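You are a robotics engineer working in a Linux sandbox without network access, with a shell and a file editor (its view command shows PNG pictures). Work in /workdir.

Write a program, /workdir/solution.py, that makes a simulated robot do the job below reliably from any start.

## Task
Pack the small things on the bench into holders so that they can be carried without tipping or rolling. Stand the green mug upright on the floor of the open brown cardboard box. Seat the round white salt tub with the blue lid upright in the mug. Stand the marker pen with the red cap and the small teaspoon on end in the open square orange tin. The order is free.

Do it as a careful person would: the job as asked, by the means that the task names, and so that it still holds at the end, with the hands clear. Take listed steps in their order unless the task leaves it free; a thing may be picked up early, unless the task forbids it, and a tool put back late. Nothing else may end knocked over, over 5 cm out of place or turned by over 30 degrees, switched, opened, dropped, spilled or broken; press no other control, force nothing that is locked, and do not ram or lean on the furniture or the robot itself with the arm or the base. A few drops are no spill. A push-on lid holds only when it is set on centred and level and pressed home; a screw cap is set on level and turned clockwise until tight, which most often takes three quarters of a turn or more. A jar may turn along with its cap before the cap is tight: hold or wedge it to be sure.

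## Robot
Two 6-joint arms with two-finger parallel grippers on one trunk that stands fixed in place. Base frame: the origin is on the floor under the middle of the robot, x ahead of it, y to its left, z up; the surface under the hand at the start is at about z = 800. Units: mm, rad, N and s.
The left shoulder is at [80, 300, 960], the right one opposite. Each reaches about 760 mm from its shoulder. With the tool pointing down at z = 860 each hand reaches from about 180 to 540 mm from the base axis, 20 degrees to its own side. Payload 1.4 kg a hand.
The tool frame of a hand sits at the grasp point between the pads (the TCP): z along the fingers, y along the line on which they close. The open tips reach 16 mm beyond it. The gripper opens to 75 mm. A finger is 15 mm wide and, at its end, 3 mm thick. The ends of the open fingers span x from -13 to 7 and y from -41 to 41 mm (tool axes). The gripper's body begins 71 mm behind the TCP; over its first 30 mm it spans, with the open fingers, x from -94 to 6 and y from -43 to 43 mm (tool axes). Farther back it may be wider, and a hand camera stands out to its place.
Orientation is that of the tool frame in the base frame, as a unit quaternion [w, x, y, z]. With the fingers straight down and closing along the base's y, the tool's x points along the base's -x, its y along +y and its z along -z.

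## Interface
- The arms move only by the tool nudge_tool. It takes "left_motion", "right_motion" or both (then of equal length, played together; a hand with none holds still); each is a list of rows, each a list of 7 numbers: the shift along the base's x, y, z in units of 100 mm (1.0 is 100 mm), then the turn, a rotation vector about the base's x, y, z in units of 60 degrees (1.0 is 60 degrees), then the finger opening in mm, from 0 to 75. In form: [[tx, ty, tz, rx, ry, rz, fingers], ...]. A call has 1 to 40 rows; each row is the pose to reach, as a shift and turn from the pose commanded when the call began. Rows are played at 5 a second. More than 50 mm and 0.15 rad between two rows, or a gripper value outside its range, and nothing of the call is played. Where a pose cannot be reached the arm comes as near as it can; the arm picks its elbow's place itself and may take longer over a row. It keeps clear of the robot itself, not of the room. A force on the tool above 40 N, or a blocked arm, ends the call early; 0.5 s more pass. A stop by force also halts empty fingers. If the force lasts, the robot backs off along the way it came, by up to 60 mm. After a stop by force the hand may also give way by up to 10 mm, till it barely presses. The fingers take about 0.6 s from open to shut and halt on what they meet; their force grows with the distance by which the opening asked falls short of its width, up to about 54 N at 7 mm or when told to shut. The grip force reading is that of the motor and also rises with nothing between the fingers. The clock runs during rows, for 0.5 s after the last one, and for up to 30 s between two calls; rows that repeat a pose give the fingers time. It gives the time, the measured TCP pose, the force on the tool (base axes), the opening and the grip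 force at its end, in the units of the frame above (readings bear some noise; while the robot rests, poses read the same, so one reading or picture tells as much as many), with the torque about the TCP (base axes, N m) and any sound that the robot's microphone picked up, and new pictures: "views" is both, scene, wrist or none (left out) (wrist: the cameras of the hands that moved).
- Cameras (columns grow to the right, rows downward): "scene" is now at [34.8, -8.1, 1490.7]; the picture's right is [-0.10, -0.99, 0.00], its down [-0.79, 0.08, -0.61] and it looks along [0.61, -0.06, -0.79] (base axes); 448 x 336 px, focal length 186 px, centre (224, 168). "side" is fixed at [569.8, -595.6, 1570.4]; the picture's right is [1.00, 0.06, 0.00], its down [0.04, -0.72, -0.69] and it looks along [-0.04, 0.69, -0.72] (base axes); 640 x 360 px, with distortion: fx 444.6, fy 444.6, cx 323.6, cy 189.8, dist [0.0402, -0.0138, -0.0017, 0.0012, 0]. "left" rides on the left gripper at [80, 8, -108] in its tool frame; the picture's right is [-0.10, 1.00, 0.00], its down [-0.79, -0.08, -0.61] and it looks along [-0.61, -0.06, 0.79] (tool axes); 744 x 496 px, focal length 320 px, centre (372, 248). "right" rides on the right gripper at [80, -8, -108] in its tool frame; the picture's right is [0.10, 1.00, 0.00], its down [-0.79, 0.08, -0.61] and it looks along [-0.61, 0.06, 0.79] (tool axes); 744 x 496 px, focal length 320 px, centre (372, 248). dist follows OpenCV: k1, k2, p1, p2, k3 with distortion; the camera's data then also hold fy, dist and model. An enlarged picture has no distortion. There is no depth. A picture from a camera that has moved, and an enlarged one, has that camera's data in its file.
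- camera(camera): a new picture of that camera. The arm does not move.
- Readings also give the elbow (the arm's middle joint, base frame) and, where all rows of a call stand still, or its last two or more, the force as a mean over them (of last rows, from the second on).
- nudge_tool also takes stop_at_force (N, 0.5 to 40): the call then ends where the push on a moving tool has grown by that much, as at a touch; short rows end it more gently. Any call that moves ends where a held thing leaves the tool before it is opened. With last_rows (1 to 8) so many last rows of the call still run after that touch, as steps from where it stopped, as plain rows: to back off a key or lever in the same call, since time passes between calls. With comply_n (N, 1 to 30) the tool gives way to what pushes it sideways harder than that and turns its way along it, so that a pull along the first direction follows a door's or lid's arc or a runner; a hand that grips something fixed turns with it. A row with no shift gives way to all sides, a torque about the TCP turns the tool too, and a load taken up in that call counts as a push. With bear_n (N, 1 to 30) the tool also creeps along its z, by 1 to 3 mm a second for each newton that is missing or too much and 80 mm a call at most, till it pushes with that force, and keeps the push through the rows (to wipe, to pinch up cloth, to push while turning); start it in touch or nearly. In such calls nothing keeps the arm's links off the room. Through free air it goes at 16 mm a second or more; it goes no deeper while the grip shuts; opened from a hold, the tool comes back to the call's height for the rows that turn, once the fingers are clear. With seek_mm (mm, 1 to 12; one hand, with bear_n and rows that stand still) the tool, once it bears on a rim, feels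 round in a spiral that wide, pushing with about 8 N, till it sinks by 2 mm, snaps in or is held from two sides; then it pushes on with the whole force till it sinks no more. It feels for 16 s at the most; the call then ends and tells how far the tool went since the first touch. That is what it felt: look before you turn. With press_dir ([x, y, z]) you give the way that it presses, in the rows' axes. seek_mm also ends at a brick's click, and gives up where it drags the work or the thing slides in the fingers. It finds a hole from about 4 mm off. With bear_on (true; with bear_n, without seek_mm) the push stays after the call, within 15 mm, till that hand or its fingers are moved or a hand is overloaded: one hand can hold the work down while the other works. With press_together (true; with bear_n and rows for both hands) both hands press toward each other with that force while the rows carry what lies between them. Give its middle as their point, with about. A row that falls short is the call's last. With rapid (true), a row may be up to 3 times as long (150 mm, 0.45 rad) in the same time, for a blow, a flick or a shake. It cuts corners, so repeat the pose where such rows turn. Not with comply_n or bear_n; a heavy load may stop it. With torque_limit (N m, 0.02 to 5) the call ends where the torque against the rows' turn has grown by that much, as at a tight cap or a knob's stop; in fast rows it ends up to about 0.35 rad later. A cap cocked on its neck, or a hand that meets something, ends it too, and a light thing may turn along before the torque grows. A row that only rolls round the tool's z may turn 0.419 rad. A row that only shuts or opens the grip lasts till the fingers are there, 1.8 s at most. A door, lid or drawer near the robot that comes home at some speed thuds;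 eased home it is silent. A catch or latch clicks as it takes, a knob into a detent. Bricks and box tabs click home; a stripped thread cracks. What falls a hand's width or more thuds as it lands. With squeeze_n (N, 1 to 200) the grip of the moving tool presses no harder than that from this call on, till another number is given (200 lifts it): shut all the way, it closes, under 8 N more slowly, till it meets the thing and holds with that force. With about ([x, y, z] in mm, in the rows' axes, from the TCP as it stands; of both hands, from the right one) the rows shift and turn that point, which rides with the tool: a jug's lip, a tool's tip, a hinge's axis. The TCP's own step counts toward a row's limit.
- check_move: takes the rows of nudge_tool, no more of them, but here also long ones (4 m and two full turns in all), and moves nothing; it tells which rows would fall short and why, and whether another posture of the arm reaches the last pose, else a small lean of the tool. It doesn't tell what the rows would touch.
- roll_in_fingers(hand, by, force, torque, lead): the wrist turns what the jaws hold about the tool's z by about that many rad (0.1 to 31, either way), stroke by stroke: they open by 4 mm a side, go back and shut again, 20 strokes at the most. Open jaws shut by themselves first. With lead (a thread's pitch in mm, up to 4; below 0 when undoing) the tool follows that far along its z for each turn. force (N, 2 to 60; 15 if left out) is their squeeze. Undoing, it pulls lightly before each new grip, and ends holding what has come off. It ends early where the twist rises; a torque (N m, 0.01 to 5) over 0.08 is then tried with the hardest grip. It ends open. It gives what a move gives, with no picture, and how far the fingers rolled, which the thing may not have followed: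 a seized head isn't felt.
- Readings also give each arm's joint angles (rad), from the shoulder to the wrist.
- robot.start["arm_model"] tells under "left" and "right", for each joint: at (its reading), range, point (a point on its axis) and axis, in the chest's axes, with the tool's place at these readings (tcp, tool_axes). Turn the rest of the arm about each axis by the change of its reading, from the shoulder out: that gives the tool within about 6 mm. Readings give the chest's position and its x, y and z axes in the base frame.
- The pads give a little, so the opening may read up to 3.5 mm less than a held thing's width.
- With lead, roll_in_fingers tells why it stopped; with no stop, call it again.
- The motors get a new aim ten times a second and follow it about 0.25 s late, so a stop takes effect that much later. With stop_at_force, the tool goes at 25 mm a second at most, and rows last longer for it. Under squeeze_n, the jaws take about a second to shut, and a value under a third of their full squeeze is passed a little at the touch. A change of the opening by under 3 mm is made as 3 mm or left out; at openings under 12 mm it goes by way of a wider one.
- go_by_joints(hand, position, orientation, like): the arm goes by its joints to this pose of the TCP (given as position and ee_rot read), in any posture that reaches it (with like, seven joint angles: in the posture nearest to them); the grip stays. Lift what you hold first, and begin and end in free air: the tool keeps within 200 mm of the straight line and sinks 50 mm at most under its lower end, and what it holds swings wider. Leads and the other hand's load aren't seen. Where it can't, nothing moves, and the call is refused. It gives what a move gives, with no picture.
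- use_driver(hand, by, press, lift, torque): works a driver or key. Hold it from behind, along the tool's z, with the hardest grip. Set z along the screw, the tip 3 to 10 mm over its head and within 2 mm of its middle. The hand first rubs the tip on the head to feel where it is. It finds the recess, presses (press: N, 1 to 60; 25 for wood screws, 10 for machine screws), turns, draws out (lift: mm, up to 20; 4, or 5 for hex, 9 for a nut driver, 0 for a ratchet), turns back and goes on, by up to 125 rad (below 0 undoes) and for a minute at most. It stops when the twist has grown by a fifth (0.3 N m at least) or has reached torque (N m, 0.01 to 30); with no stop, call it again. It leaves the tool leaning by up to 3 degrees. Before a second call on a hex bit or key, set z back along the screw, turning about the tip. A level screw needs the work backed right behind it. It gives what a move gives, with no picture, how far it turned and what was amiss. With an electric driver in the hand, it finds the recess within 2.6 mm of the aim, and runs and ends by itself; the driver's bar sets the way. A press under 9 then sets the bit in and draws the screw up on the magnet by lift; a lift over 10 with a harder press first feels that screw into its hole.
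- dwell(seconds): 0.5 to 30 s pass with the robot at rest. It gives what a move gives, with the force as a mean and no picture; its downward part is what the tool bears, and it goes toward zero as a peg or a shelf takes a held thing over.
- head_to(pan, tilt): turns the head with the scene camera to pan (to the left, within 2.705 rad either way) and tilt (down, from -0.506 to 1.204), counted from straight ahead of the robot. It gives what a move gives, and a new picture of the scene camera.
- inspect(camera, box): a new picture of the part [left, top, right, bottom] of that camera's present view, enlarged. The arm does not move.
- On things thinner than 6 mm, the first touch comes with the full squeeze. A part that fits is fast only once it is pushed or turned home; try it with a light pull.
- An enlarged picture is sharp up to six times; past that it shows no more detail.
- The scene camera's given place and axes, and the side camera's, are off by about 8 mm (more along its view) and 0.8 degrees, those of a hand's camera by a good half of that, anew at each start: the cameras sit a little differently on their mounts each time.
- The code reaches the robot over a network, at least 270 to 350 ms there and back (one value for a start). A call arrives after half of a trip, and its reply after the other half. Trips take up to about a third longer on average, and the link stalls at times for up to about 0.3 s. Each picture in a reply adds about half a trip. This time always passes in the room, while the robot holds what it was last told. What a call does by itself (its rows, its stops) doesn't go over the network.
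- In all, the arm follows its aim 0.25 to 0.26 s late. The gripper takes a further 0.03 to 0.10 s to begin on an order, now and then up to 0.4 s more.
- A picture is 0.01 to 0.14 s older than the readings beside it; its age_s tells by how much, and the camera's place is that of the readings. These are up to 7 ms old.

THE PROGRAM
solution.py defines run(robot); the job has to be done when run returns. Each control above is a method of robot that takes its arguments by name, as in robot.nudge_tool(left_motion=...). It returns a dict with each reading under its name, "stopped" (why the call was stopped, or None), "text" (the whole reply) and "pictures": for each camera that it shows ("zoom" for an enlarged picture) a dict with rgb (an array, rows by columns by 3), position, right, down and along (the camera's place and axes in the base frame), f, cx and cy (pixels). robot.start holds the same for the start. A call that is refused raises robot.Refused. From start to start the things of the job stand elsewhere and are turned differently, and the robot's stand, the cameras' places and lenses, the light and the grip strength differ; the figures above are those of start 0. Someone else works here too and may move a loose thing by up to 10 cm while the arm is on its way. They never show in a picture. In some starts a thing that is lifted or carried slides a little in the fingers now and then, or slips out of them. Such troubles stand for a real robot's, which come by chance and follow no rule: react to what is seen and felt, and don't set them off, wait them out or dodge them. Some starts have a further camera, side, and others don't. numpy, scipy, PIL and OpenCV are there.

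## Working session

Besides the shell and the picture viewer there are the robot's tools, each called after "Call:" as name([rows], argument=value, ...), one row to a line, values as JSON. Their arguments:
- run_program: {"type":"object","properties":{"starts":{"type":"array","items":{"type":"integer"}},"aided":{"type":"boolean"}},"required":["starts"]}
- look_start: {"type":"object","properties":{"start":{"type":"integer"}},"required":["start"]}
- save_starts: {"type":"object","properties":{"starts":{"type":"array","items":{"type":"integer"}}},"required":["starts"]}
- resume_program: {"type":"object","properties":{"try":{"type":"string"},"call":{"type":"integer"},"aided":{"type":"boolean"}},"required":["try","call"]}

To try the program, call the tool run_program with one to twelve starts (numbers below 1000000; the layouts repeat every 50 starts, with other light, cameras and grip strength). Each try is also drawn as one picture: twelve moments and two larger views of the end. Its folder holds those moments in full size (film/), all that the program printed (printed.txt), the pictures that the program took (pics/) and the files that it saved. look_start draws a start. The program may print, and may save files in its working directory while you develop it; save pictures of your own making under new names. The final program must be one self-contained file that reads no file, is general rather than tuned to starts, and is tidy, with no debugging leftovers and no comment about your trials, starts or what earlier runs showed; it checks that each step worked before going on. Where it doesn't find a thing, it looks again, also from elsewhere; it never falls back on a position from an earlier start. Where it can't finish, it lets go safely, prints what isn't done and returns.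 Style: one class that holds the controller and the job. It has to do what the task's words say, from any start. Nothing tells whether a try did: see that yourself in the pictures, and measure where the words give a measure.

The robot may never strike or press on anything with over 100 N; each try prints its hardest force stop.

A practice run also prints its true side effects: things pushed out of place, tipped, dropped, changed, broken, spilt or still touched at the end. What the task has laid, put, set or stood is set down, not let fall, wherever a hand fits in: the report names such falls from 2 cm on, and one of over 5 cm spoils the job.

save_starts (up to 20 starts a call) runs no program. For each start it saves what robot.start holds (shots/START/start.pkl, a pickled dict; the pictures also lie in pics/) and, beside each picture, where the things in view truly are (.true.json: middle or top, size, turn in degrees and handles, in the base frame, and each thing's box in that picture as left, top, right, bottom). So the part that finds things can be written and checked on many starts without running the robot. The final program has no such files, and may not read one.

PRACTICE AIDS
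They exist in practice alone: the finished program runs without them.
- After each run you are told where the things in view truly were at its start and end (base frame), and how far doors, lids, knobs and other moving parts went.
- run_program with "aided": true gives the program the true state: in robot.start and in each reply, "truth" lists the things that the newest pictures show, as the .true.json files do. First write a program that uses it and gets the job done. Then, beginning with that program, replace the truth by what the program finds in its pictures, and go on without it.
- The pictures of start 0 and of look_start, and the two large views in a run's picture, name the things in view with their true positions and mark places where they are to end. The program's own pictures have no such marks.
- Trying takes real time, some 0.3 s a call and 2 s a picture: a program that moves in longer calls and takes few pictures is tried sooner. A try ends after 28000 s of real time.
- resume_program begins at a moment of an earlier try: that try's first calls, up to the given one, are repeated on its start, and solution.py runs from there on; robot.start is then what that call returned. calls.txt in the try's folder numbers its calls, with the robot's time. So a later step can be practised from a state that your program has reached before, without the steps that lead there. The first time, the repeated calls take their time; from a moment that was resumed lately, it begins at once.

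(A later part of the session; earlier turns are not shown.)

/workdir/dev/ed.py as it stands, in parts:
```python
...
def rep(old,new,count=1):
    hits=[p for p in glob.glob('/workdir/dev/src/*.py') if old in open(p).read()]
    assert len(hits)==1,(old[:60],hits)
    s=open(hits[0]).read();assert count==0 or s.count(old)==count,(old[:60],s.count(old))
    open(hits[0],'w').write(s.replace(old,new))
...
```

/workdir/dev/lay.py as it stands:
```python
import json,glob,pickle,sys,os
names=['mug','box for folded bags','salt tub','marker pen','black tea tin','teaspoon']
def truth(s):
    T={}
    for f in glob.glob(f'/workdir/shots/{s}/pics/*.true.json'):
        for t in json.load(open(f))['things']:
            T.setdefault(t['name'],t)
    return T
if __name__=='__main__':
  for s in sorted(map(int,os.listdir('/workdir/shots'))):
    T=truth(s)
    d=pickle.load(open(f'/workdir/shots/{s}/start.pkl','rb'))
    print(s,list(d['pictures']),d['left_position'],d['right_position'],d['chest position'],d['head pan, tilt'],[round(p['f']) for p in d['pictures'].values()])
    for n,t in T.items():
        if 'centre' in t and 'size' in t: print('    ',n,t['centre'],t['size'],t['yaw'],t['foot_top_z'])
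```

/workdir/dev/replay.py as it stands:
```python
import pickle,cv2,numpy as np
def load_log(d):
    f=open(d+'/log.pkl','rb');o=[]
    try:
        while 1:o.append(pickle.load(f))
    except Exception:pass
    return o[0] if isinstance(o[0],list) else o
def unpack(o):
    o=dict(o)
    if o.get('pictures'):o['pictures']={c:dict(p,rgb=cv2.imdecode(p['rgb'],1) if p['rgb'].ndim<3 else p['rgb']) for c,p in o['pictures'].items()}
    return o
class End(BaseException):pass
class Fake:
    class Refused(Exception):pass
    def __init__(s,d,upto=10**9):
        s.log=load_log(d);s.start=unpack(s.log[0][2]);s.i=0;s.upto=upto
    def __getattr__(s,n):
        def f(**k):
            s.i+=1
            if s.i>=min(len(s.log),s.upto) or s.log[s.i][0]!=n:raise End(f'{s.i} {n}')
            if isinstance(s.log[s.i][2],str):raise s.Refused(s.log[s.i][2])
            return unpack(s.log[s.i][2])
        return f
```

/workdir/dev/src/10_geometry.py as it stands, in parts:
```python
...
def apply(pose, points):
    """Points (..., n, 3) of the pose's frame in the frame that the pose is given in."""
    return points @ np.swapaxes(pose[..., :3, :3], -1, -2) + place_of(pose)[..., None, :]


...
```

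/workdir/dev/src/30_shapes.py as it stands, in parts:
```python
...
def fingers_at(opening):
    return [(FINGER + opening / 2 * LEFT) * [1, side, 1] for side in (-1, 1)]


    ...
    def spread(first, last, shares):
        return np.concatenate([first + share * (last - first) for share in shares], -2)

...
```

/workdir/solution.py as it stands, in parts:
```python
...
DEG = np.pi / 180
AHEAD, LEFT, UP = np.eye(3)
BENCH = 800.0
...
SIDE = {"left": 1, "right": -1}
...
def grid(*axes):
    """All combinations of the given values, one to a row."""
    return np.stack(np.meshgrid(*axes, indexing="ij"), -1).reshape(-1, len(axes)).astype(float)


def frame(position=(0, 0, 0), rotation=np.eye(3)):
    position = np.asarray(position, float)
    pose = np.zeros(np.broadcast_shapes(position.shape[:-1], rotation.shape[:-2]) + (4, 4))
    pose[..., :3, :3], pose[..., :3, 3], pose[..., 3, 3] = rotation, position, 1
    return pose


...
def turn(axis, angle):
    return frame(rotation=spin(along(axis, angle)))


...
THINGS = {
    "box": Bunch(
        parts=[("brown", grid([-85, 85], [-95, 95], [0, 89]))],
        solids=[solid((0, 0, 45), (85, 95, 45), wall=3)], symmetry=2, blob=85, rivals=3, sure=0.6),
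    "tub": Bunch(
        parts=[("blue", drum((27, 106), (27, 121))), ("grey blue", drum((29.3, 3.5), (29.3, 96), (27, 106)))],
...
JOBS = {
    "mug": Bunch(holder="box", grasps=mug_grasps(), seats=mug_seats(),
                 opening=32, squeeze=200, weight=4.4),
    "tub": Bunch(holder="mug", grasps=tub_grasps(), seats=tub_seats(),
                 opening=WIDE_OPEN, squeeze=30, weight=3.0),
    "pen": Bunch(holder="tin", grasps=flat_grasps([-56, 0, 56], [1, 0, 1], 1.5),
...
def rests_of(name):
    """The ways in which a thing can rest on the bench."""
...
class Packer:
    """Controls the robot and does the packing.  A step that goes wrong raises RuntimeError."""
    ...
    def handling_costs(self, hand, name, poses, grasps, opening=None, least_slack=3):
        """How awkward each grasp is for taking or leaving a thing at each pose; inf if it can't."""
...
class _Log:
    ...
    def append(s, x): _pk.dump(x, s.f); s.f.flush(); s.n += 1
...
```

View /tmp/m.png

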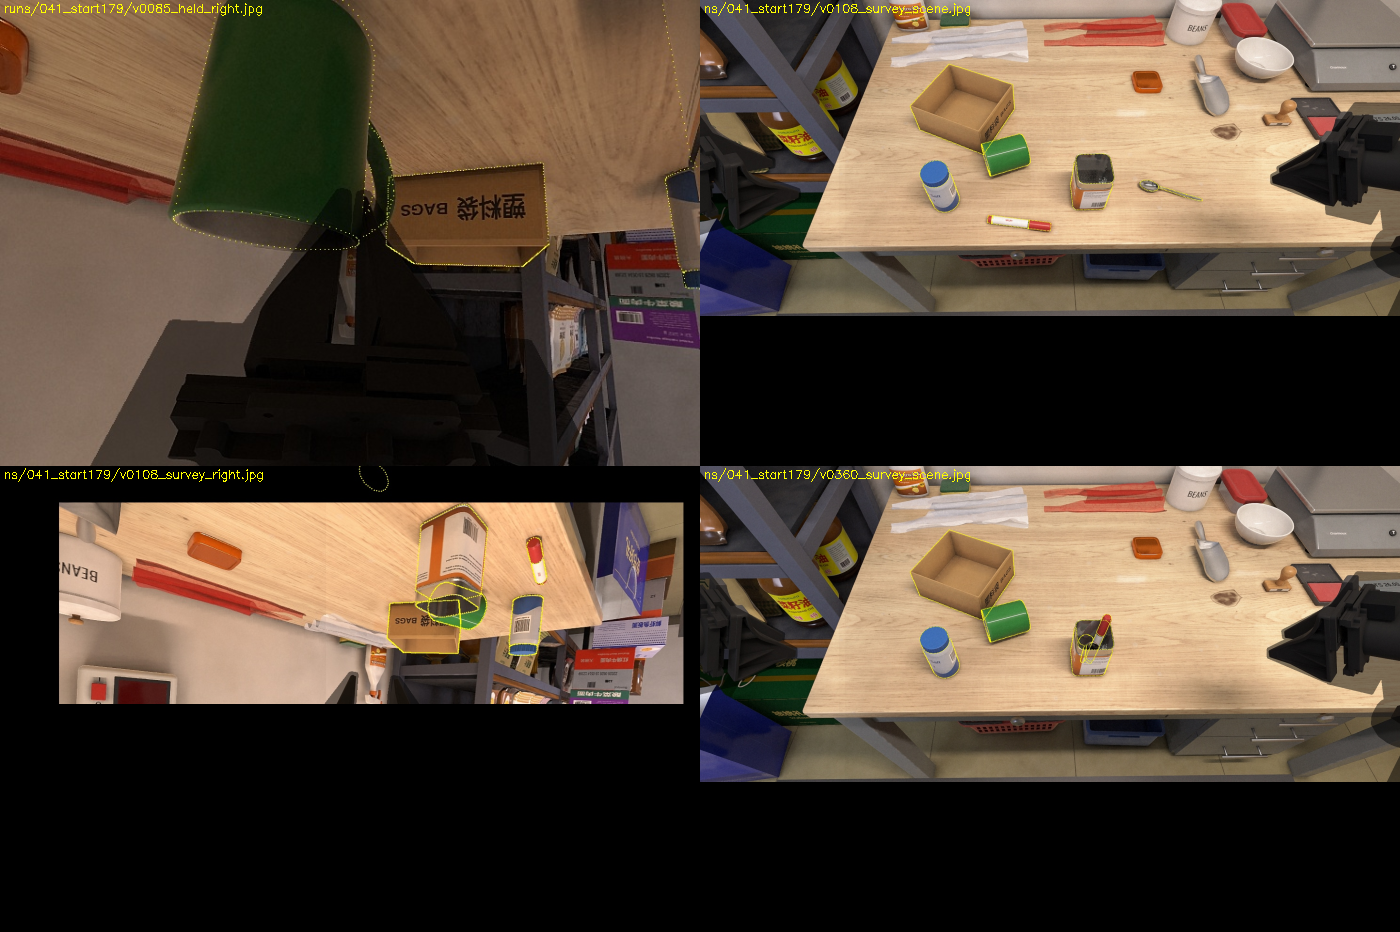

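```bash
cd /workdir/dev && cat drops.py feas.py plantest.py; python drops.py 2>&1 | tail -70
```

```text
import glob,re,numpy as np
from replay import load_log
for f in sorted(glob.glob('/workdir/runs/0*/out.txt')):
    n=int(f.split('/')[3][:3])
    if n<18 or not glob.glob(f[:-7]+"log.pkl"): continue
    L=open(f).read().split('\n');cur=None;log=None
    for i,l in enumerate(L):
        if l.startswith(('MOVE','TOW')): cur=l
        if l.startswith('!!') and 'left the tool' in l and cur and cur.split()[1] in("mug","tub","pen","spoon"):
            log=log or load_log(f[:-8]);c=int(l.split()[1]);h=cur.split()[2];nm=cur.split()[1]
            g=max(j for j in range(c+1) if 'squeeze_n' in log[j][1])
            a,b=(np.array(log[j][2][h+'_position']) for j in (g,c))
            after=[k for k in L[i:i+14] if k.startswith('  locate '+nm)]
            end=[]
            for k in L[i+1:]:
                if k.startswith(('MOVE','TOW')) or 'no hand' in k: break
                if k.startswith('  locate '+nm): end=re.findall(r'array\(\[(.*?)\]',k)[:1]
            print(f.split('/')[3],nm,'relay' if 'relay' in cur else '',cur.split()[-3],'from',a.round(),'moved',(b-a).round(),'calls',c-g,'end',end)
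import sys;sys.path.insert(0,'/workdir')
from solution import *
j=Packer.__new__(Packer);j.random=np.random.default_rng(0);j.hands={h:Bunch(model=None,misses=[]) for h in SIDE}
n=sys.argv[1];g,c=JOBS[n].grasps;j.poses={}
yaws=np.arange(0,360,10)*DEG
print('    ',*[f'{y:5d}' for y in range(-500,1,100)])
for x in (220,250,280,320,400,480,520,560,600,640,680,720,760):
    row=[];row2=[]
    for y in range(-500,1,100):
        P=frame([x,y,BENCH])@turn(UP,yaws)
        C=np.minimum(*[j.handling_costs(h,n,P,g) for h in SIDE]);ok=np.isfinite(C).any(1)
        mid=np.isfinite(C[:,abs(g[:,0,3])<35]).any(1)
        row.append(ok.mean());row2.append((ok|np.any([np.roll(mid,k) for k in(-5,-3,3,5)],0)).mean())
    print(x,' ',*[f'{v:5.2f}' for v in row],'  |',*[f'{v:5.2f}' for v in row2])
import sys,time;sys.path.insert(0,'/workdir/dev')
from data import *
from lay import truth
def ang(p):
    c=axis_of(p,1);return '%.0f'%(np.arctan2(-p[2,0],-p[2,2])/DEG)
names=sys.argv[1].split(',')
for s in map(int,sys.argv[2:]):
    st=pickle.load(open(f'/workdir/shots/{s}/start.pkl','rb'));job=Packer(Bunch(start=st));T=truth(s)
    if any(m not in T for m in NAMES.values()): print(s,'incomplete');continue
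    job.poses={n:true_pose(T[m],n) for n,m in NAMES.items()}
    v=job.overview=job.cameras['scene'];v.wood=wood_shade([v])
    t=time.time();o=f'{s:2d}'
    for n in names:
        o+=f' | {n}'
        if n=='mug' and job.poses[n][0,3]>690:
            try:
                h,g,pull=job.plan_tow();o+=f' (tow {h[0]} {ang(job.poses[n]@g)} r{norm(apply(g,FINGER)[0,:2]):.0f} s{solve_arm(h,job.poses[n]@g).slack:.0f})'
            except RuntimeError: o+=' (no tow)'
        for k in range(3):
            m=job.plan(n)
            if m.cost==np.inf: o+=' INF';break
            g,c=m.spots or job.seats(n)
            c=c+job.handling_costs(m.hand,n,g,m.grasp[None])[:,0]
            o+=f" {m.hand[0].upper()}{m.cost:.0f} {ang(job.poses[n]@m.grasp)} s{solve_arm(m.hand,job.poses[n]@m.grasp).slack:.0f}"+(' >' if m.spots else (f" x{m.grasp[0,3]:.0f} {ang(g[c.argmin()]@m.grasp)}" if n in SLENDER else ''))
            job.poses[n]=g[c.argmin()]
            if not m.spots and n in SLENDER:
                E=apply(inverse(job.poses['tin'])@job.poses[n],PEN_ENDS if n=='pen' else SPOON_ENDS);E=E[np.argsort(E[:,2])];b=apply(job.poses[n],bulk_of(n))
                o+=' (%.0f %.0f)>(%.0f %.0f)'%tuple(E[:,:2].ravel())+''.join(' %s%.0f'%(k[0],distance_to_things({k:job.poses[k]},b).min()) for k in('tin','pen') if k!=n)
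                o+=' c%.0f'%clearance(m.hand,job.poses[n]@m.grasp,JOBS[n].opening,job.others(n))
            if not m.spots: break
    print(o,f'{time.time()-t:.0f}s',flush=True)
023_start13 spoon  -138/-28/0 from [ 404. -380.  818.] moved [ 63. 189. 298.] calls 6 end ['238.8,  19.5, 800. ']
023_start13 spoon relay -9/14/0 from [ 546. -228.  816.] moved [-7. -0. 76.] calls 7 end []
023_start15 pen  11/-7/0 from [424.  44. 824.] moved [ 15. -10.  69.] calls 4 end ['388.4,  50.5, 800. ']
023_start15 spoon  54/0/0 from [ 368. -195.  818.] moved [ 0. -0. 36.] calls 3 end [' 344.2, -227.4,  800. ']
024_start17 mug  -36/66/0 from [691. -42. 900.] moved [10. -3. 68.] calls 2 end ['716.6, -51.1, 800. ']
024_start27 mug relay 35/50/0 from [637. -41. 889.] moved [ 8.  4. 46.] calls 2 end ['668.5, -35.7, 800. ']
024_start27 spoon  -29/21/0 from [ 274. -312.  819.] moved [-2.  0. 29.] calls 2 end [' 321.5, -342.5,  800. ']
029_start29 spoon  -90/-21/0 from [ 430. -437.  813.] moved [19. 20. 86.] calls 5 end [' 451.1, -394.7,  800. ']
029_start29 spoon  -89/-14/0 from [ 444. -447.  814.] moved [-4.  2. 24.] calls 2 end [' 447. , -393.9,  800. ']
029_start32 tub  -20/62/0 from [382. 243. 901.] moved [10. -1. 51.] calls 2 end ['371.7, 237.2, 800. ']
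029_start34 spoon relay -80/21/0 from [415. -28. 816.] moved [34. 87. 48.] calls 6 end ['438.9,  -0.4, 800. ']
029_start35 tub  -24/70/0 from [415. 142. 899.] moved [134.  -0. 176.] calls 5 end ['509.4, 132.1, 800. ']
030_start103 spoon  -36/0/0 from [ 499. -264.  817.] moved [ 17.  -0. 157.] calls 5 end [' 435.5, -265. ,  800. ']
030_start103 spoon  -32/0/0 from [ 475. -298.  817.] moved [ 78.  68. 147.] calls 5 end [' 567.2, -187. ,  800. ']
030_start105 mug  -11/50/0 from [651.  87. 880.] moved [10. -3. 48.] calls 2 end ['651.2,  65.6, 800. ']
030_start120 tub  -6/70/0 from [522. 250. 897.] moved [ 8. -0. 51.] calls 2 end ['512.1, 254.8, 800. ']
030_start37 spoon  75/0/0 from [ 388. -334.  817.] moved [117. 105. 188.] calls 5 end [' 522., -266.,  810.']
030_start38 mug relay 32/50/0 from [ 655. -139.  900.] moved [ 9.  1. 48.] calls 2 end [' 678.9, -146. ,  800. ']
031_start100 mug relay 3/66/0 from [717. -73. 904.] moved [ 7.  4. 66.] calls 3 end ['722.9, -59.9, 800. ']
035_start104 spoon  -135/-28/0 from [358. 142. 816.] moved [  56. -130.  117.] calls 30 end ['285.8,  80.3, 815. ']
037_start111 spoon relay 71/35/0 from [ 530. -272.  819.] moved [-6.  0. 22.] calls 2 end [' 526.6, -253.7,  800. ']
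037_start111 spoon relay 71/14/0 from [ 539. -208.  818.] moved [-1. -1. 29.] calls 2 end [' 521.9, -253.4,  800. ']
037_start111 spoon  73/7/0 from [ 536. -205.  817.] moved [19. 16. 81.] calls 5 end [' 527.6, -244.2,  800. ']
037_start111 spoon  15/0/0 from [ 453. -196.  816.] moved [ 32.  14. 111.] calls 5 end [' 432.6, -201.4,  800. ']
037_start116 spoon  33/35/0 from [ 460. -297.  817.] moved [0. 0. 0.] calls 0 end [' 506.7, -258.9,  800. ']
037_start116 spoon relay 35/0/0 from [ 462. -292.  816.] moved [-2. -1. 14.] calls 2 end [' 489.7, -241.2,  800. ']
037_start116 spoon relay 43/7/0 from [ 450. -278.  815.] moved [-4. -1. 21.] calls 2 end [' 485.2, -241.6,  800. ']
039_start119 tub  -19/46/0 from [317. 232. 922.] moved [10. -4. 51.] calls 2 end ['311.4, 232.2, 800. ']
039_start121 pen  105/-7/0 from [432. -47. 820.] moved [ 8.  7. 84.] calls 5 end ['470.8, -87.2, 800. ']
039_start122 tub  -26/54/0 from [310. 161. 917.] moved [ 8. -4. 47.] calls 2 end ['302.2, 165.6, 800. ']
039_start123 mug relay 9/66/0 from [732. -46. 904.] moved [ 8.  4. 67.] calls 3 end ['732.2,  -5.9, 800. ']
039_start150 mug relay 24/66/0 from [725. -66. 903.] moved [-30.  33. 160.] calls 5 end ['773.7, -57.4, 839. ']
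039_start150 pen  112/-21/0 from [484. 252. 828.] moved [ 13.  -6. 110.] calls 5 end ['518. , 186.6, 800. ']
039_start150 spoon relay 13/14/0 from [ 571. -203.  820.] moved [-1. -1. 28.] calls 2 end [' 611.5, -192.1,  800. ']
039_start166 pen  -34/28/0 from [433.  72. 814.] moved [ 0. -1. 34.] calls 3 end ['483.1,  37. , 800. ']
039_start166 spoon  105/0/0 from [ 315. -201.  815.] moved [ 82.  96. 320.] calls 6 end ['357.5,  98.4, 800. ']
041_start179 mug relay 43/40/0 from [ 562. -164.  890.] moved [ -9. 176.  97.] calls 5 end ['511.5,  18. , 839. ']
```

```bash
cd /workdir/dev && cat src/30_shapes.py; grep -l "passed its limit" ../runs/0[23]*/out.txt ../runs/04*/out.txt
```

```text
# ------------------------------------------------------------------------------------ shapes

def loop(radius, height, half=(0, 0)):
    """A level circle, or with half a rectangle that has corners of this radius."""
    ring = heading((np.arange(32) + 0.5) * np.pi / 16)
    return ring * radius + np.sign(ring) * (*np.maximum(np.subtract(half, radius), 0), 0) + height * UP


def drum(*rings):
    """Points of an upright round part, given as (radius, height) pairs."""
    return np.concatenate([loop(*ring) for ring in rings])


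def rod(*rings):
    """A round part of the lying pen."""
    return apply(frame(9 * UP) @ turn(LEFT, np.pi / 2), drum(*rings))


def solid(centre, half, radius=0.0, wall=None):
    """An upright prism with rounded corners; with wall it is hollow."""
    return Bunch(centre=np.array(centre), half=np.array(half), radius=radius, wall=wall)


def distance_to(body, points):
    beyond = abs(points - body.centre) - body.half
    x, y, z = beyond[..., 0] + body.radius, beyond[..., 1] + body.radius, beyond[..., 2]

    def outside(a, b):
        return np.sqrt(np.maximum(a, 0) ** 2 + np.maximum(b, 0) ** 2) + np.minimum(np.maximum(a, b), 0)

    level = outside(x, y) - body.radius
    return outside(level if body.wall is None else np.maximum(level, -level - body.wall), z)


BALL = unit(grid(*[[-1, -0.4, 0.4, 1]] * 3))
MUG_HANDLE = np.array([[38, 0, 79], [54, 0, 80], [66, 0, 71], [71, 0, 55], [66, 0, 38],
                       [54, 0, 26], [38, 0, 21]])
SPOON_EDGE = np.array([[-70, 2.5, 2], [-63, 4.4, 2], [-35, 4, 3], [10, 2.2, 12], [29, 2.2, 13]])

THINGS = {
    "box": Bunch(
        parts=[("brown", grid([-85, 85], [-95, 95], [0, 89]))],
        solids=[solid((0, 0, 45), (85, 95, 45), wall=3)], symmetry=2, blob=85, rivals=3, sure=0.6),
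    "tub": Bunch(
        parts=[("blue", drum((27, 106), (27, 121))), ("grey blue", drum((29.3, 3.5), (29.3, 96), (27, 106)))],
        solids=[solid((0, 0, 61), (29, 29, 61), 29)], symmetry=72, blob=22, rivals=4, sure=0.6),
    "tin": Bunch(
        parts=[("dark", loop(14, 113, (35.3, 35.3))),
               ("grey orange card", np.concatenate([loop(10, z, (36, 36)) for z in (2, 91)]))],
        solids=[solid((0, 0, 56.5), (37, 37, 56.5), 10, wall=3)],
        symmetry=4, blob=25, rivals=20, sure=0.52),
    "mug": Bunch(
        parts=[("grey", loop(38.2, 95.4)), ("green", drum((36, 0), (38.4, 5), (38.4, 94))),
               *[("green", np.concatenate(MUG_HANDLE[i:i + 2, None] + BALL * [5.5, 7, 5.5]))
                 for i in range(6)]],
        solids=[solid((0, 0, 47.5), (39, 39, 47.5), 39, wall=4), solid((58, 0, 50), (19, 7, 36))],
        symmetry=1, blob=25, rivals=14, sure=0.55),
    "pen": Bunch(
        parts=[("red", rod((8.9, 21), (8.9, 62), (7, 67.5))), ("grey", rod((8.6, -58), (8.6, 21))),
               ("red", rod((7.5, -66.5), (8.4, -58)))],
        solids=[solid((0, 0, 9), (67.5, 9, 9))], symmetry=1, blob=10, rivals=20, sure=0.63),
    "spoon": Bunch(
        parts=[("grey", drum((21, 10.5), (10, 3)) * [1, 0.66, 1] + 49 * AHEAD),
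               *[("grey orange", np.concatenate(SPOON_EDGE[i:i + 3, None] * grid([1], [-1, 1], [1])))
                 for i in (0, 2)]],
        solids=[solid((49, 0, 7), (21, 14.5, 7), 14), solid((-21, 0, 6), (49, 5, 6))],
        symmetry=1, blob=12, rivals=25, sure=0.66),
}


FINGER = np.array([[7, 0, 16], [7, 3, 16], [-5, 0, 16], [7, 0, -70], [3, 29, -60], [-80, 0, -66]])
FINGERTIPS = np.array([[5.9, -39.5, 14.0], [5.9, 39.5, 14.0]])
PALM = grid([-94, 7], [-50, 50], [-61, -101])
HAND_LIMBS = np.array([[-9, -32, -80], [-9, 32, -80], [-78, -32, -80], [-78, 32, -80],
                       [-44, 0, -95], [-44, 0, -166], [5, 0, -115], [65, 0, -120],
                       [89, -8, -120], [89, 8, -120]])
LIMB_RADII = np.array([18, 18, 34, 12, 22, 34, 42, 45])
HAND_MIDDLE, HAND_RADIUS = np.array([[-15, 0, -100]]), 115
STAND = solid((0, 0, 420), (150, 600, 420))


def corners_of(name, pose):
    return apply(pose, np.concatenate([points for _, points in THINGS[name].parts]))


def bulk_of(name):
    """A lattice of points that fills a thing."""
    points = []
    for body in THINGS[name].solids:
        lattice = body.centre + grid(*(np.linspace(-h, h, int(h / 8) + 2) for h in body.half))
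        points.append(lattice[distance_to(body, lattice) < 3])
    return np.concatenate(points)


def distance_to_things(poses, points):
    distance = np.full(points.shape[:-1], np.inf)
    for name, pose in poses.items():
        local = (points - place_of(pose)) @ pose[:3, :3]
        for body in THINGS[name].solids:
            distance = np.minimum(distance, distance_to(body, local))
    return distance


def fingers_at(opening):
    return [(FINGER + opening / 2 * LEFT) * [1, side, 1] for side in (-1, 1)]


def limbs_of(hand, tool):
    """The ends (..., limb, 2, 3) of the capsules that make up a hand and its arm."""
    arm = solve_arm(hand, tool)
    motor = arm.points[..., 4:5, :] + 62 * arm.axes[..., 4:5, :]
    ends = np.concatenate([apply(tool, HAND_LIMBS), motor, arm.points[..., [4, 3, 2, 2, 1], :]], -2)
    return ends.reshape(ends.shape[:-2] + (-1, 2, 3))


def clearance(hand, tools, opening, obstacles):
    """The room that an arm has at each of these tool poses; fingertips may touch the bench."""
    def spread(first, last, shares):
        return np.concatenate([first + share * (last - first) for share in shares], -2)

    shares = np.linspace(0, 0.9, 14) ** 1.4
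    fingers = apply(tools, np.vstack([spread(one[:3], one[3:], shares) for one in fingers_at(opening)]))
    limbs = limbs_of(hand, tools)
    balls = spread(limbs[..., :-1, 0, :], limbs[..., :-1, 1, :], (0, 0.33, 0.67, 1))
    room = np.minimum(distance_to_things(obstacles, balls), balls[..., 2] - BENCH)
    return np.min([distance_to_things(obstacles, fingers).min(-1),
                   20 * (fingers[..., 2].min(-1) - BENCH + 2),
                   np.min(np.minimum(room, distance_to(STAND, balls)) - np.tile(LIMB_RADII[:-1], 4), -1) - 6,
                   distance_to(STAND, apply(tools, HAND_MIDDLE))[..., 0] - HAND_RADIUS,
                   np.min(limbs[..., :5, :, 0] - LIMB_RADII[:5, None], (-1, -2)) - TRUNK], axis=0)


def hide(view, points, margin):
    """Mark what a convex body covers in a picture as not seen."""
    if np.max((points - place_of(view.pose)) @ axis_of(view.pose, 2)) > 5:
        hull = cv2.convexHull(np.clip(project(view, points), -9999, 9999).astype(np.int32))
        cv2.fillConvexPoly(view.seen, hull, 0)
        cv2.polylines(view.seen, [hull], True, 0, 2 * margin)


../runs/027_start59/out.txt
../runs/027_start69/out.txt
../runs/041_start179/out.txt
```

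```bash
cd /workdir/dev && cat src/10_geometry.py | sed -n 1,125p; cat lay_down.py resume.py wrap.py
```

```text
"""Pack a mug, a salt tub, a marker pen and a teaspoon into their holders.

The head camera maps the wood grain of the bench.  Each hand picture is matched to that map,
which tells where the hand truly is and trains a model of the arm's reading errors.  Things
are found by fitting their shapes to colour maps.  Every grasp and path is checked for reach
and clearance before it is played, and every step is checked by sight afterwards.

Units are mm and rad.  A pose is a 4 x 4 matrix; most helpers take stacks of them.
"""
from functools import partial
from itertools import islice
from types import SimpleNamespace as Bunch

import cv2
import numpy as np
from scipy.linalg import block_diag
from scipy.spatial.transform import Rotation

DEG = np.pi / 180
AHEAD, LEFT, UP = np.eye(3)
BENCH = 800.0
TRUNK = 100.0
SIDE = {"left": 1, "right": -1}
WIDE_OPEN = 75.0


# ---------------------------------------------------------------------------------- geometry

def norm(vectors):
    return np.linalg.norm(vectors, axis=-1)


def unit(vectors):
    return vectors / (norm(vectors)[..., None] + 1e-9)


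def dot(a, b):
    return np.sum(a * b, axis=-1)


def wrap(angle):
    return (angle + np.pi) % (2 * np.pi) - np.pi


def along(axis, lengths):
    return np.multiply.outer(lengths, axis)


def heading(angle):
    return along(AHEAD, np.cos(angle)) + along(LEFT, np.sin(angle))


def bearing(vectors):
    return np.arctan2(vectors[..., 1], vectors[..., 0])


def grid(*axes):
    """All combinations of the given values, one to a row."""
    return np.stack(np.meshgrid(*axes, indexing="ij"), -1).reshape(-1, len(axes)).astype(float)


def frame(position=(0, 0, 0), rotation=np.eye(3)):
    position = np.asarray(position, float)
    pose = np.zeros(np.broadcast_shapes(position.shape[:-1], rotation.shape[:-2]) + (4, 4))
    pose[..., :3, :3], pose[..., :3, 3], pose[..., 3, 3] = rotation, position, 1
    return pose


def spin(vectors):
    """Rotation matrices of rotation vectors."""
    vectors = np.asarray(vectors, float)
    return Rotation.from_rotvec(vectors.reshape(-1, 3)).as_matrix().reshape(vectors.shape + (3,))


def turn(axis, angle):
    return frame(rotation=spin(along(axis, angle)))


def place_of(pose):
    return pose[..., :3, 3]


def axis_of(pose, index):
    return pose[..., :3, index]


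def inverse(pose):
    back = np.swapaxes(pose[..., :3, :3], -1, -2)
    return frame(-dot(back, place_of(pose)[..., None, :]), back)


def apply(pose, points):
    """Points (..., n, 3) of the pose's frame in the frame that the pose is given in."""
    return points @ np.swapaxes(pose[..., :3, :3], -1, -2) + place_of(pose)[..., None, :]


def shifted(pose, shift):
    return frame(shift) @ pose


def nudged(pose, step):
    """The pose shifted by step[:3] and turned about its own origin by step[3:]."""
    return frame(place_of(pose) + step[..., :3], spin(step[..., 3:]) @ pose[..., :3, :3])


def step_to(goal, start):
    """The step that nudges start to goal."""
    rotation = goal[..., :3, :3] @ np.swapaxes(start[..., :3, :3], -1, -2)
    vectors = Rotation.from_matrix(rotation.reshape(-1, 3, 3)).as_rotvec()
    return np.concatenate([place_of(goal) - place_of(start),
                           vectors.reshape(rotation.shape[:-1])], -1)


def tool_pose(position, yaw, lean, bank=0.0):
    """A tool whose fingers lean from straight down toward the heading yaw."""
    return frame(position) @ turn(UP, yaw) @ turn(AHEAD, bank) @ turn(LEFT, np.pi - lean)


def line(start, goal):
    return nudged(start, along(step_to(goal, start), np.linspace(0, 1, 12)))


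def backed_off(tool, distance, away=UP):
    """The tool drawn back from a grasp, halfway between the way given and along its fingers."""
    return shifted(tool, distance * unit(away - axis_of(tool, 2)))


_cal = Packer.calibrate
def _calibrate(self):
    _cal(self); self.survey()
    name = ['tub', 'mug'][int(self.poses['tin'][1, 3] > -100)]
    spots, costs = self.free_spots(name)
    rest = shifted(rests_of(name)[1], -BENCH * UP - 55 * AHEAD)
    spots = spots @ rest
    if name == 'tub':
        spots = spots @ turn(UP, self.random.integers(0, 36, len(spots)) * 10 * DEG)
    move = self.best_move(name, spots, costs)
    print('MOVE lay', name, move.hand, move.cost)
    try:
        self.grip(move.hand, name, move.grasp, JOBS[name].opening); self.lift(move.hand); self.put(move.hand, (spots, costs))
    except RuntimeError as e: print('lay trouble', e)
    self.poses.pop(name, None)
    self.call('dwell', seconds=5)
Packer.calibrate = _calibrate
del JOBS['pen'], JOBS['spoon']


_init = Packer.__init__
def _init2(self, robot):
    robot.start = dict(robot.dwell(seconds=0.5), pictures={c: robot.camera(camera=c)['pictures'][c] for c in FOCAL_LENGTHS})
    _init(self, robot)
Packer.__init__ = _init2


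# DEV WRAPPER
import pickle as _pk, sys as _sys, time as _time, traceback as _tb
_run = globals().get("run")
class _Log:
    def __init__(s): s.n = 0; s.f = open('log.pkl', 'wb')
    def append(s, x): _pk.dump(x, s.f); s.f.flush(); s.n += 1
    def __len__(s): return s.n
class _Proxy:
    def __init__(s, robot):
        s._r = robot; s.start = robot.start; s.Refused = robot.Refused; s.log = _Log(); s.log.append(('start', {}, s._pack(robot.start)))
    def _pack(s, o):
        o = dict(o)
        if o.get('pictures'):
            o['pictures'] = {c: dict(p, rgb=cv2.imencode('.png', np.asarray(p['rgb'], np.uint8))[1]) for c, p in o['pictures'].items()}
        return o
    def __getattr__(s, n):
        def f(**k):
            try: o = getattr(s._r, n)(**k)
            except s.Refused as e:
                s.log.append((n, k, str(e))); raise
            s.log.append((n, k, s._pack(o)))
            if o.get('stopped') or 'out of reach' in o['text']: print('!!', len(s.log) - 1, o.get('stopped'), [l[:160] for l in o['text'].split('\n') if 'out of reach' in l])
            return o
        return f
def run(robot):
    np.set_printoptions(precision=1, suppress=True, linewidth=200)
    p = _Proxy(robot); so = _sys.stdout; _sys.stdout = out = open('out.txt', 'w', buffering=1); t = _time.process_time()
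    try: _run(p)
    except Exception: _tb.print_exc(file=out); print('CRASH', _tb.format_exc()[-90:], file=so)
    finally:
        print('cpu', _time.process_time() - t, 'MB', __import__('resource').getrusage(0).ru_maxrss // 1024); _sys.stdout = so; out.close()
def _angles(p):
    c=axis_of(p,1);return '%.0f/%.0f/%.0f'%(wrap(bearing(c)-np.pi/2)/DEG,np.arctan2(-p[2,0],-p[2,2])/DEG,np.arcsin(c[2])/DEG)
def _dump(self, views, tag, poses=None):
    for v in views:
        im = np.ascontiguousarray(v.rgb.astype(np.uint8)[..., ::-1]); im[v.seen < 0.5] //= 2
        for n, p in (poses or self.poses).items():
            for _, pts, _ in outline(v, n, p):
                for q in project(v, pts):
                    if abs(q).max() < 5000: cv2.circle(im, (int(round(q[0])), int(round(q[1]))), 1 if tag == 'survey' else 0, (0, 255, 255), -1)
        cv2.imwrite(f'v{len(self.robot.log):04d}_{tag}_{v.camera}.jpg', im)
Packer.dump = _dump
```

```bash
cd /workdir/dev && cat > feasl.py <<'E'
import sys;sys.path.insert(0,'/workdir')
from solution import *
j=Packer.__new__(Packer);j.random=np.random.default_rng(0);j.hands={h:Bunch(model=None,misses=[]) for h in SIDE}
n=sys.argv[1];g,c=JOBS[n].grasps;j.poses={}
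spots=(frame(grid(np.arange(330,600,60),np.arange(-300,301,100),[BENCH]))[:,None]@turn(UP,np.arange(0,360,30)*DEG)).reshape(-1,4,4)
fin={h:j.handling_costs(h,n,spots,g).min(0)+c for h in SIDE}
yaws=np.arange(0,360,20)*DEG
mid=THINGS[n].solids[0].centre[2]
print('    ',*[f'{y:5d}' for y in range(-300,1,100)])
for x in (320,400,480,560,620,680,740):
    row=[];pat=[]
    for y in range(-300,1,100):
        P=frame([x,y,0])@turn(UP,yaws)@frame(-mid*AHEAD)@rests_of(n)[1]
        C=np.minimum(*[(j.handling_costs(h,n,P,g)+fin[h]).min(1) for h in SIDE]);ok=np.isfinite(C)
        row.append(ok.mean());pat.append(''.join('#' if v<25 else '+' if v<np.inf else '.' for v in C))
    print(x,' ',*[f'{v:5.2f}' for v in row],'  |',*pat)
E
python feasl.py mug; python feasl.py tub
```

```text
      -300  -200  -100     0
320    0.72  0.89  0.78  0.67   | .#######...######. +#######+..+###### +#######....+##### #####.#.....######
400    0.78  0.83  0.94  0.94   | ..+######++#####.. .+########.######. .################# .#################
480    0.72  0.83  0.89  0.83   | ...#############.. ..+#############+. .+###############. ..###############.
560    0.72  0.72  0.83  0.83   | ...+###########+.. ...+############.. ..+#############+. ..+#############+.
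620    0.61  0.67  0.72  0.72   | ....###########... ....+##########+.. ...+###########+.. ...+###########+..
680    0.61  0.61  0.67  0.72   | ....+#########+... ....+##########... ....+##########+.. ...+###########+..
740    0.50  0.56  0.56  0.61   | .....+#######+.... .....+########+... .....+########+... ....+#########+...
      -300  -200  -100     0
320    0.78  0.78  0.78  0.56   | .#######...####### #.#######...###### ########+....##### .####.#.....#.####
400    0.67  0.61  0.78  0.67   | ..######...######. ...#####.#..#####. ..##########.####. ..###.###.###.###.
480    0.44  0.44  0.56  0.56   | ...####.....####.. ....####....####.. ...#####..##.###.. ...##.###.###.##..
560    0.33  0.33  0.33  0.33   | ....###.....###... .....###....###... ....#.##..#..##... ....#..##.##..#...
620    0.22  0.17  0.22  0.22   | .....##.....##.... ......##.....#.... ......##.....##... .....#.#...#.#....
680    0.11  0.11  0.11  0.11   | ......#.....#..... ......#......#.... .......#.....#.... .....#.......#....
740    0.00  0.00  0.00  0.00   | .................. .................. .................. ..................
```

```bash
cd /workdir/dev && cp -r src /tmp/src_041 && cat ed.py && python - <<'E'
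from ed import *
rep('src/30_shapes.py','''def limbs_of(hand, tool):''','''def spread(first, last, shares):
    return np.concatenate([first + share * (last - first) for share in shares], -2)


def finger_points(opening):
    shares = np.linspace(0, 0.9, 14) ** 1.4
    return np.vstack([spread(one[:3], one[3:], shares) for one in fingers_at(opening)])


def limbs_of(hand, tool):''')
rep('src/30_shapes.py','''    def spread(first, last, shares):
        return np.concatenate([first + share * (last - first) for share in shares], -2)

    shares = np.linspace(0, 0.9, 14) ** 1.4
    fingers = apply(tools, np.vstack([spread(one[:3], one[3:], shares) for one in fingers_at(opening)]))
    limbs = limbs_of(hand, tools)
''','''    fingers, limbs = apply(tools, finger_points(opening)), limbs_of(hand, tools)
''')
E
grep -n "spread" src/*.py
```

```text
import glob
def rep(old,new,count=1):
    hits=[p for p in glob.glob('/workdir/dev/src/*.py') if old in open(p).read()]
    assert len(hits)==1,(old[:60],hits)
    s=open(hits[0]).read();assert count==0 or s.count(old)==count,(old[:60],s.count(old))
    open(hits[0],'w').write(s.replace(old,new))
def between(a,b,new):
    hits=[p for p in glob.glob('/workdir/dev/src/*.py') if a in open(p).read()]
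    assert len(hits)==1,(a,hits)
    s=open(hits[0]).read();i=s.index(a);j=s.index(b,i+1) if b else len(s)
    open(hits[0],'w').write(s[:i]+new+s[j:])
src/30_shapes.py:118:    def spread(first, last, shares):
src/30_shapes.py:122:    fingers = apply(tools, np.vstack([spread(one[:3], one[3:], shares) for one in fingers_at(opening)]))
src/30_shapes.py:124:    balls = spread(limbs[..., :-1, 0, :], limbs[..., :-1, 1, :], (0, 0.33, 0.67, 1))
src/40_finding.py:101:def fit(views, name, pose, others, spread=(30, 30, 0, 0, 0, 0.5), pivot=None, reach=8):
src/40_finding.py:102:    """Move a thing to its edges, as freely as spread allows in the pivot's frame.
src/40_finding.py:115:        return pivot @ nudged(frame(), values[:6] * spread) @ local, moved
src/60_base.py:232:    def adjust(self, hands, head_spread):
src/60_base.py:248:        prior = block_diag(np.diag((head_spread + 1e-6) ** -2), *priors)
src/60_base.py:310:        heights = [fit([self.overview], name, pose, self.others(name), spread=(30, 30, 30, 0, 0, 0.5),
src/65_look.py:21:            return fit(views, name, pose, others, spread=(12, 12, 2, 0.2, 0.2, 0.5), reach=14)Traceback (most recent call last):
  File "<stdin>", line 2, in <module>
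  File "/workdir/dev/ed.py", line 4, in rep
    assert len(hits)==1,(old[:60],hits)
           ^^^^^^^^^^^^
AssertionError: ('src/30_shapes.py', [])
```

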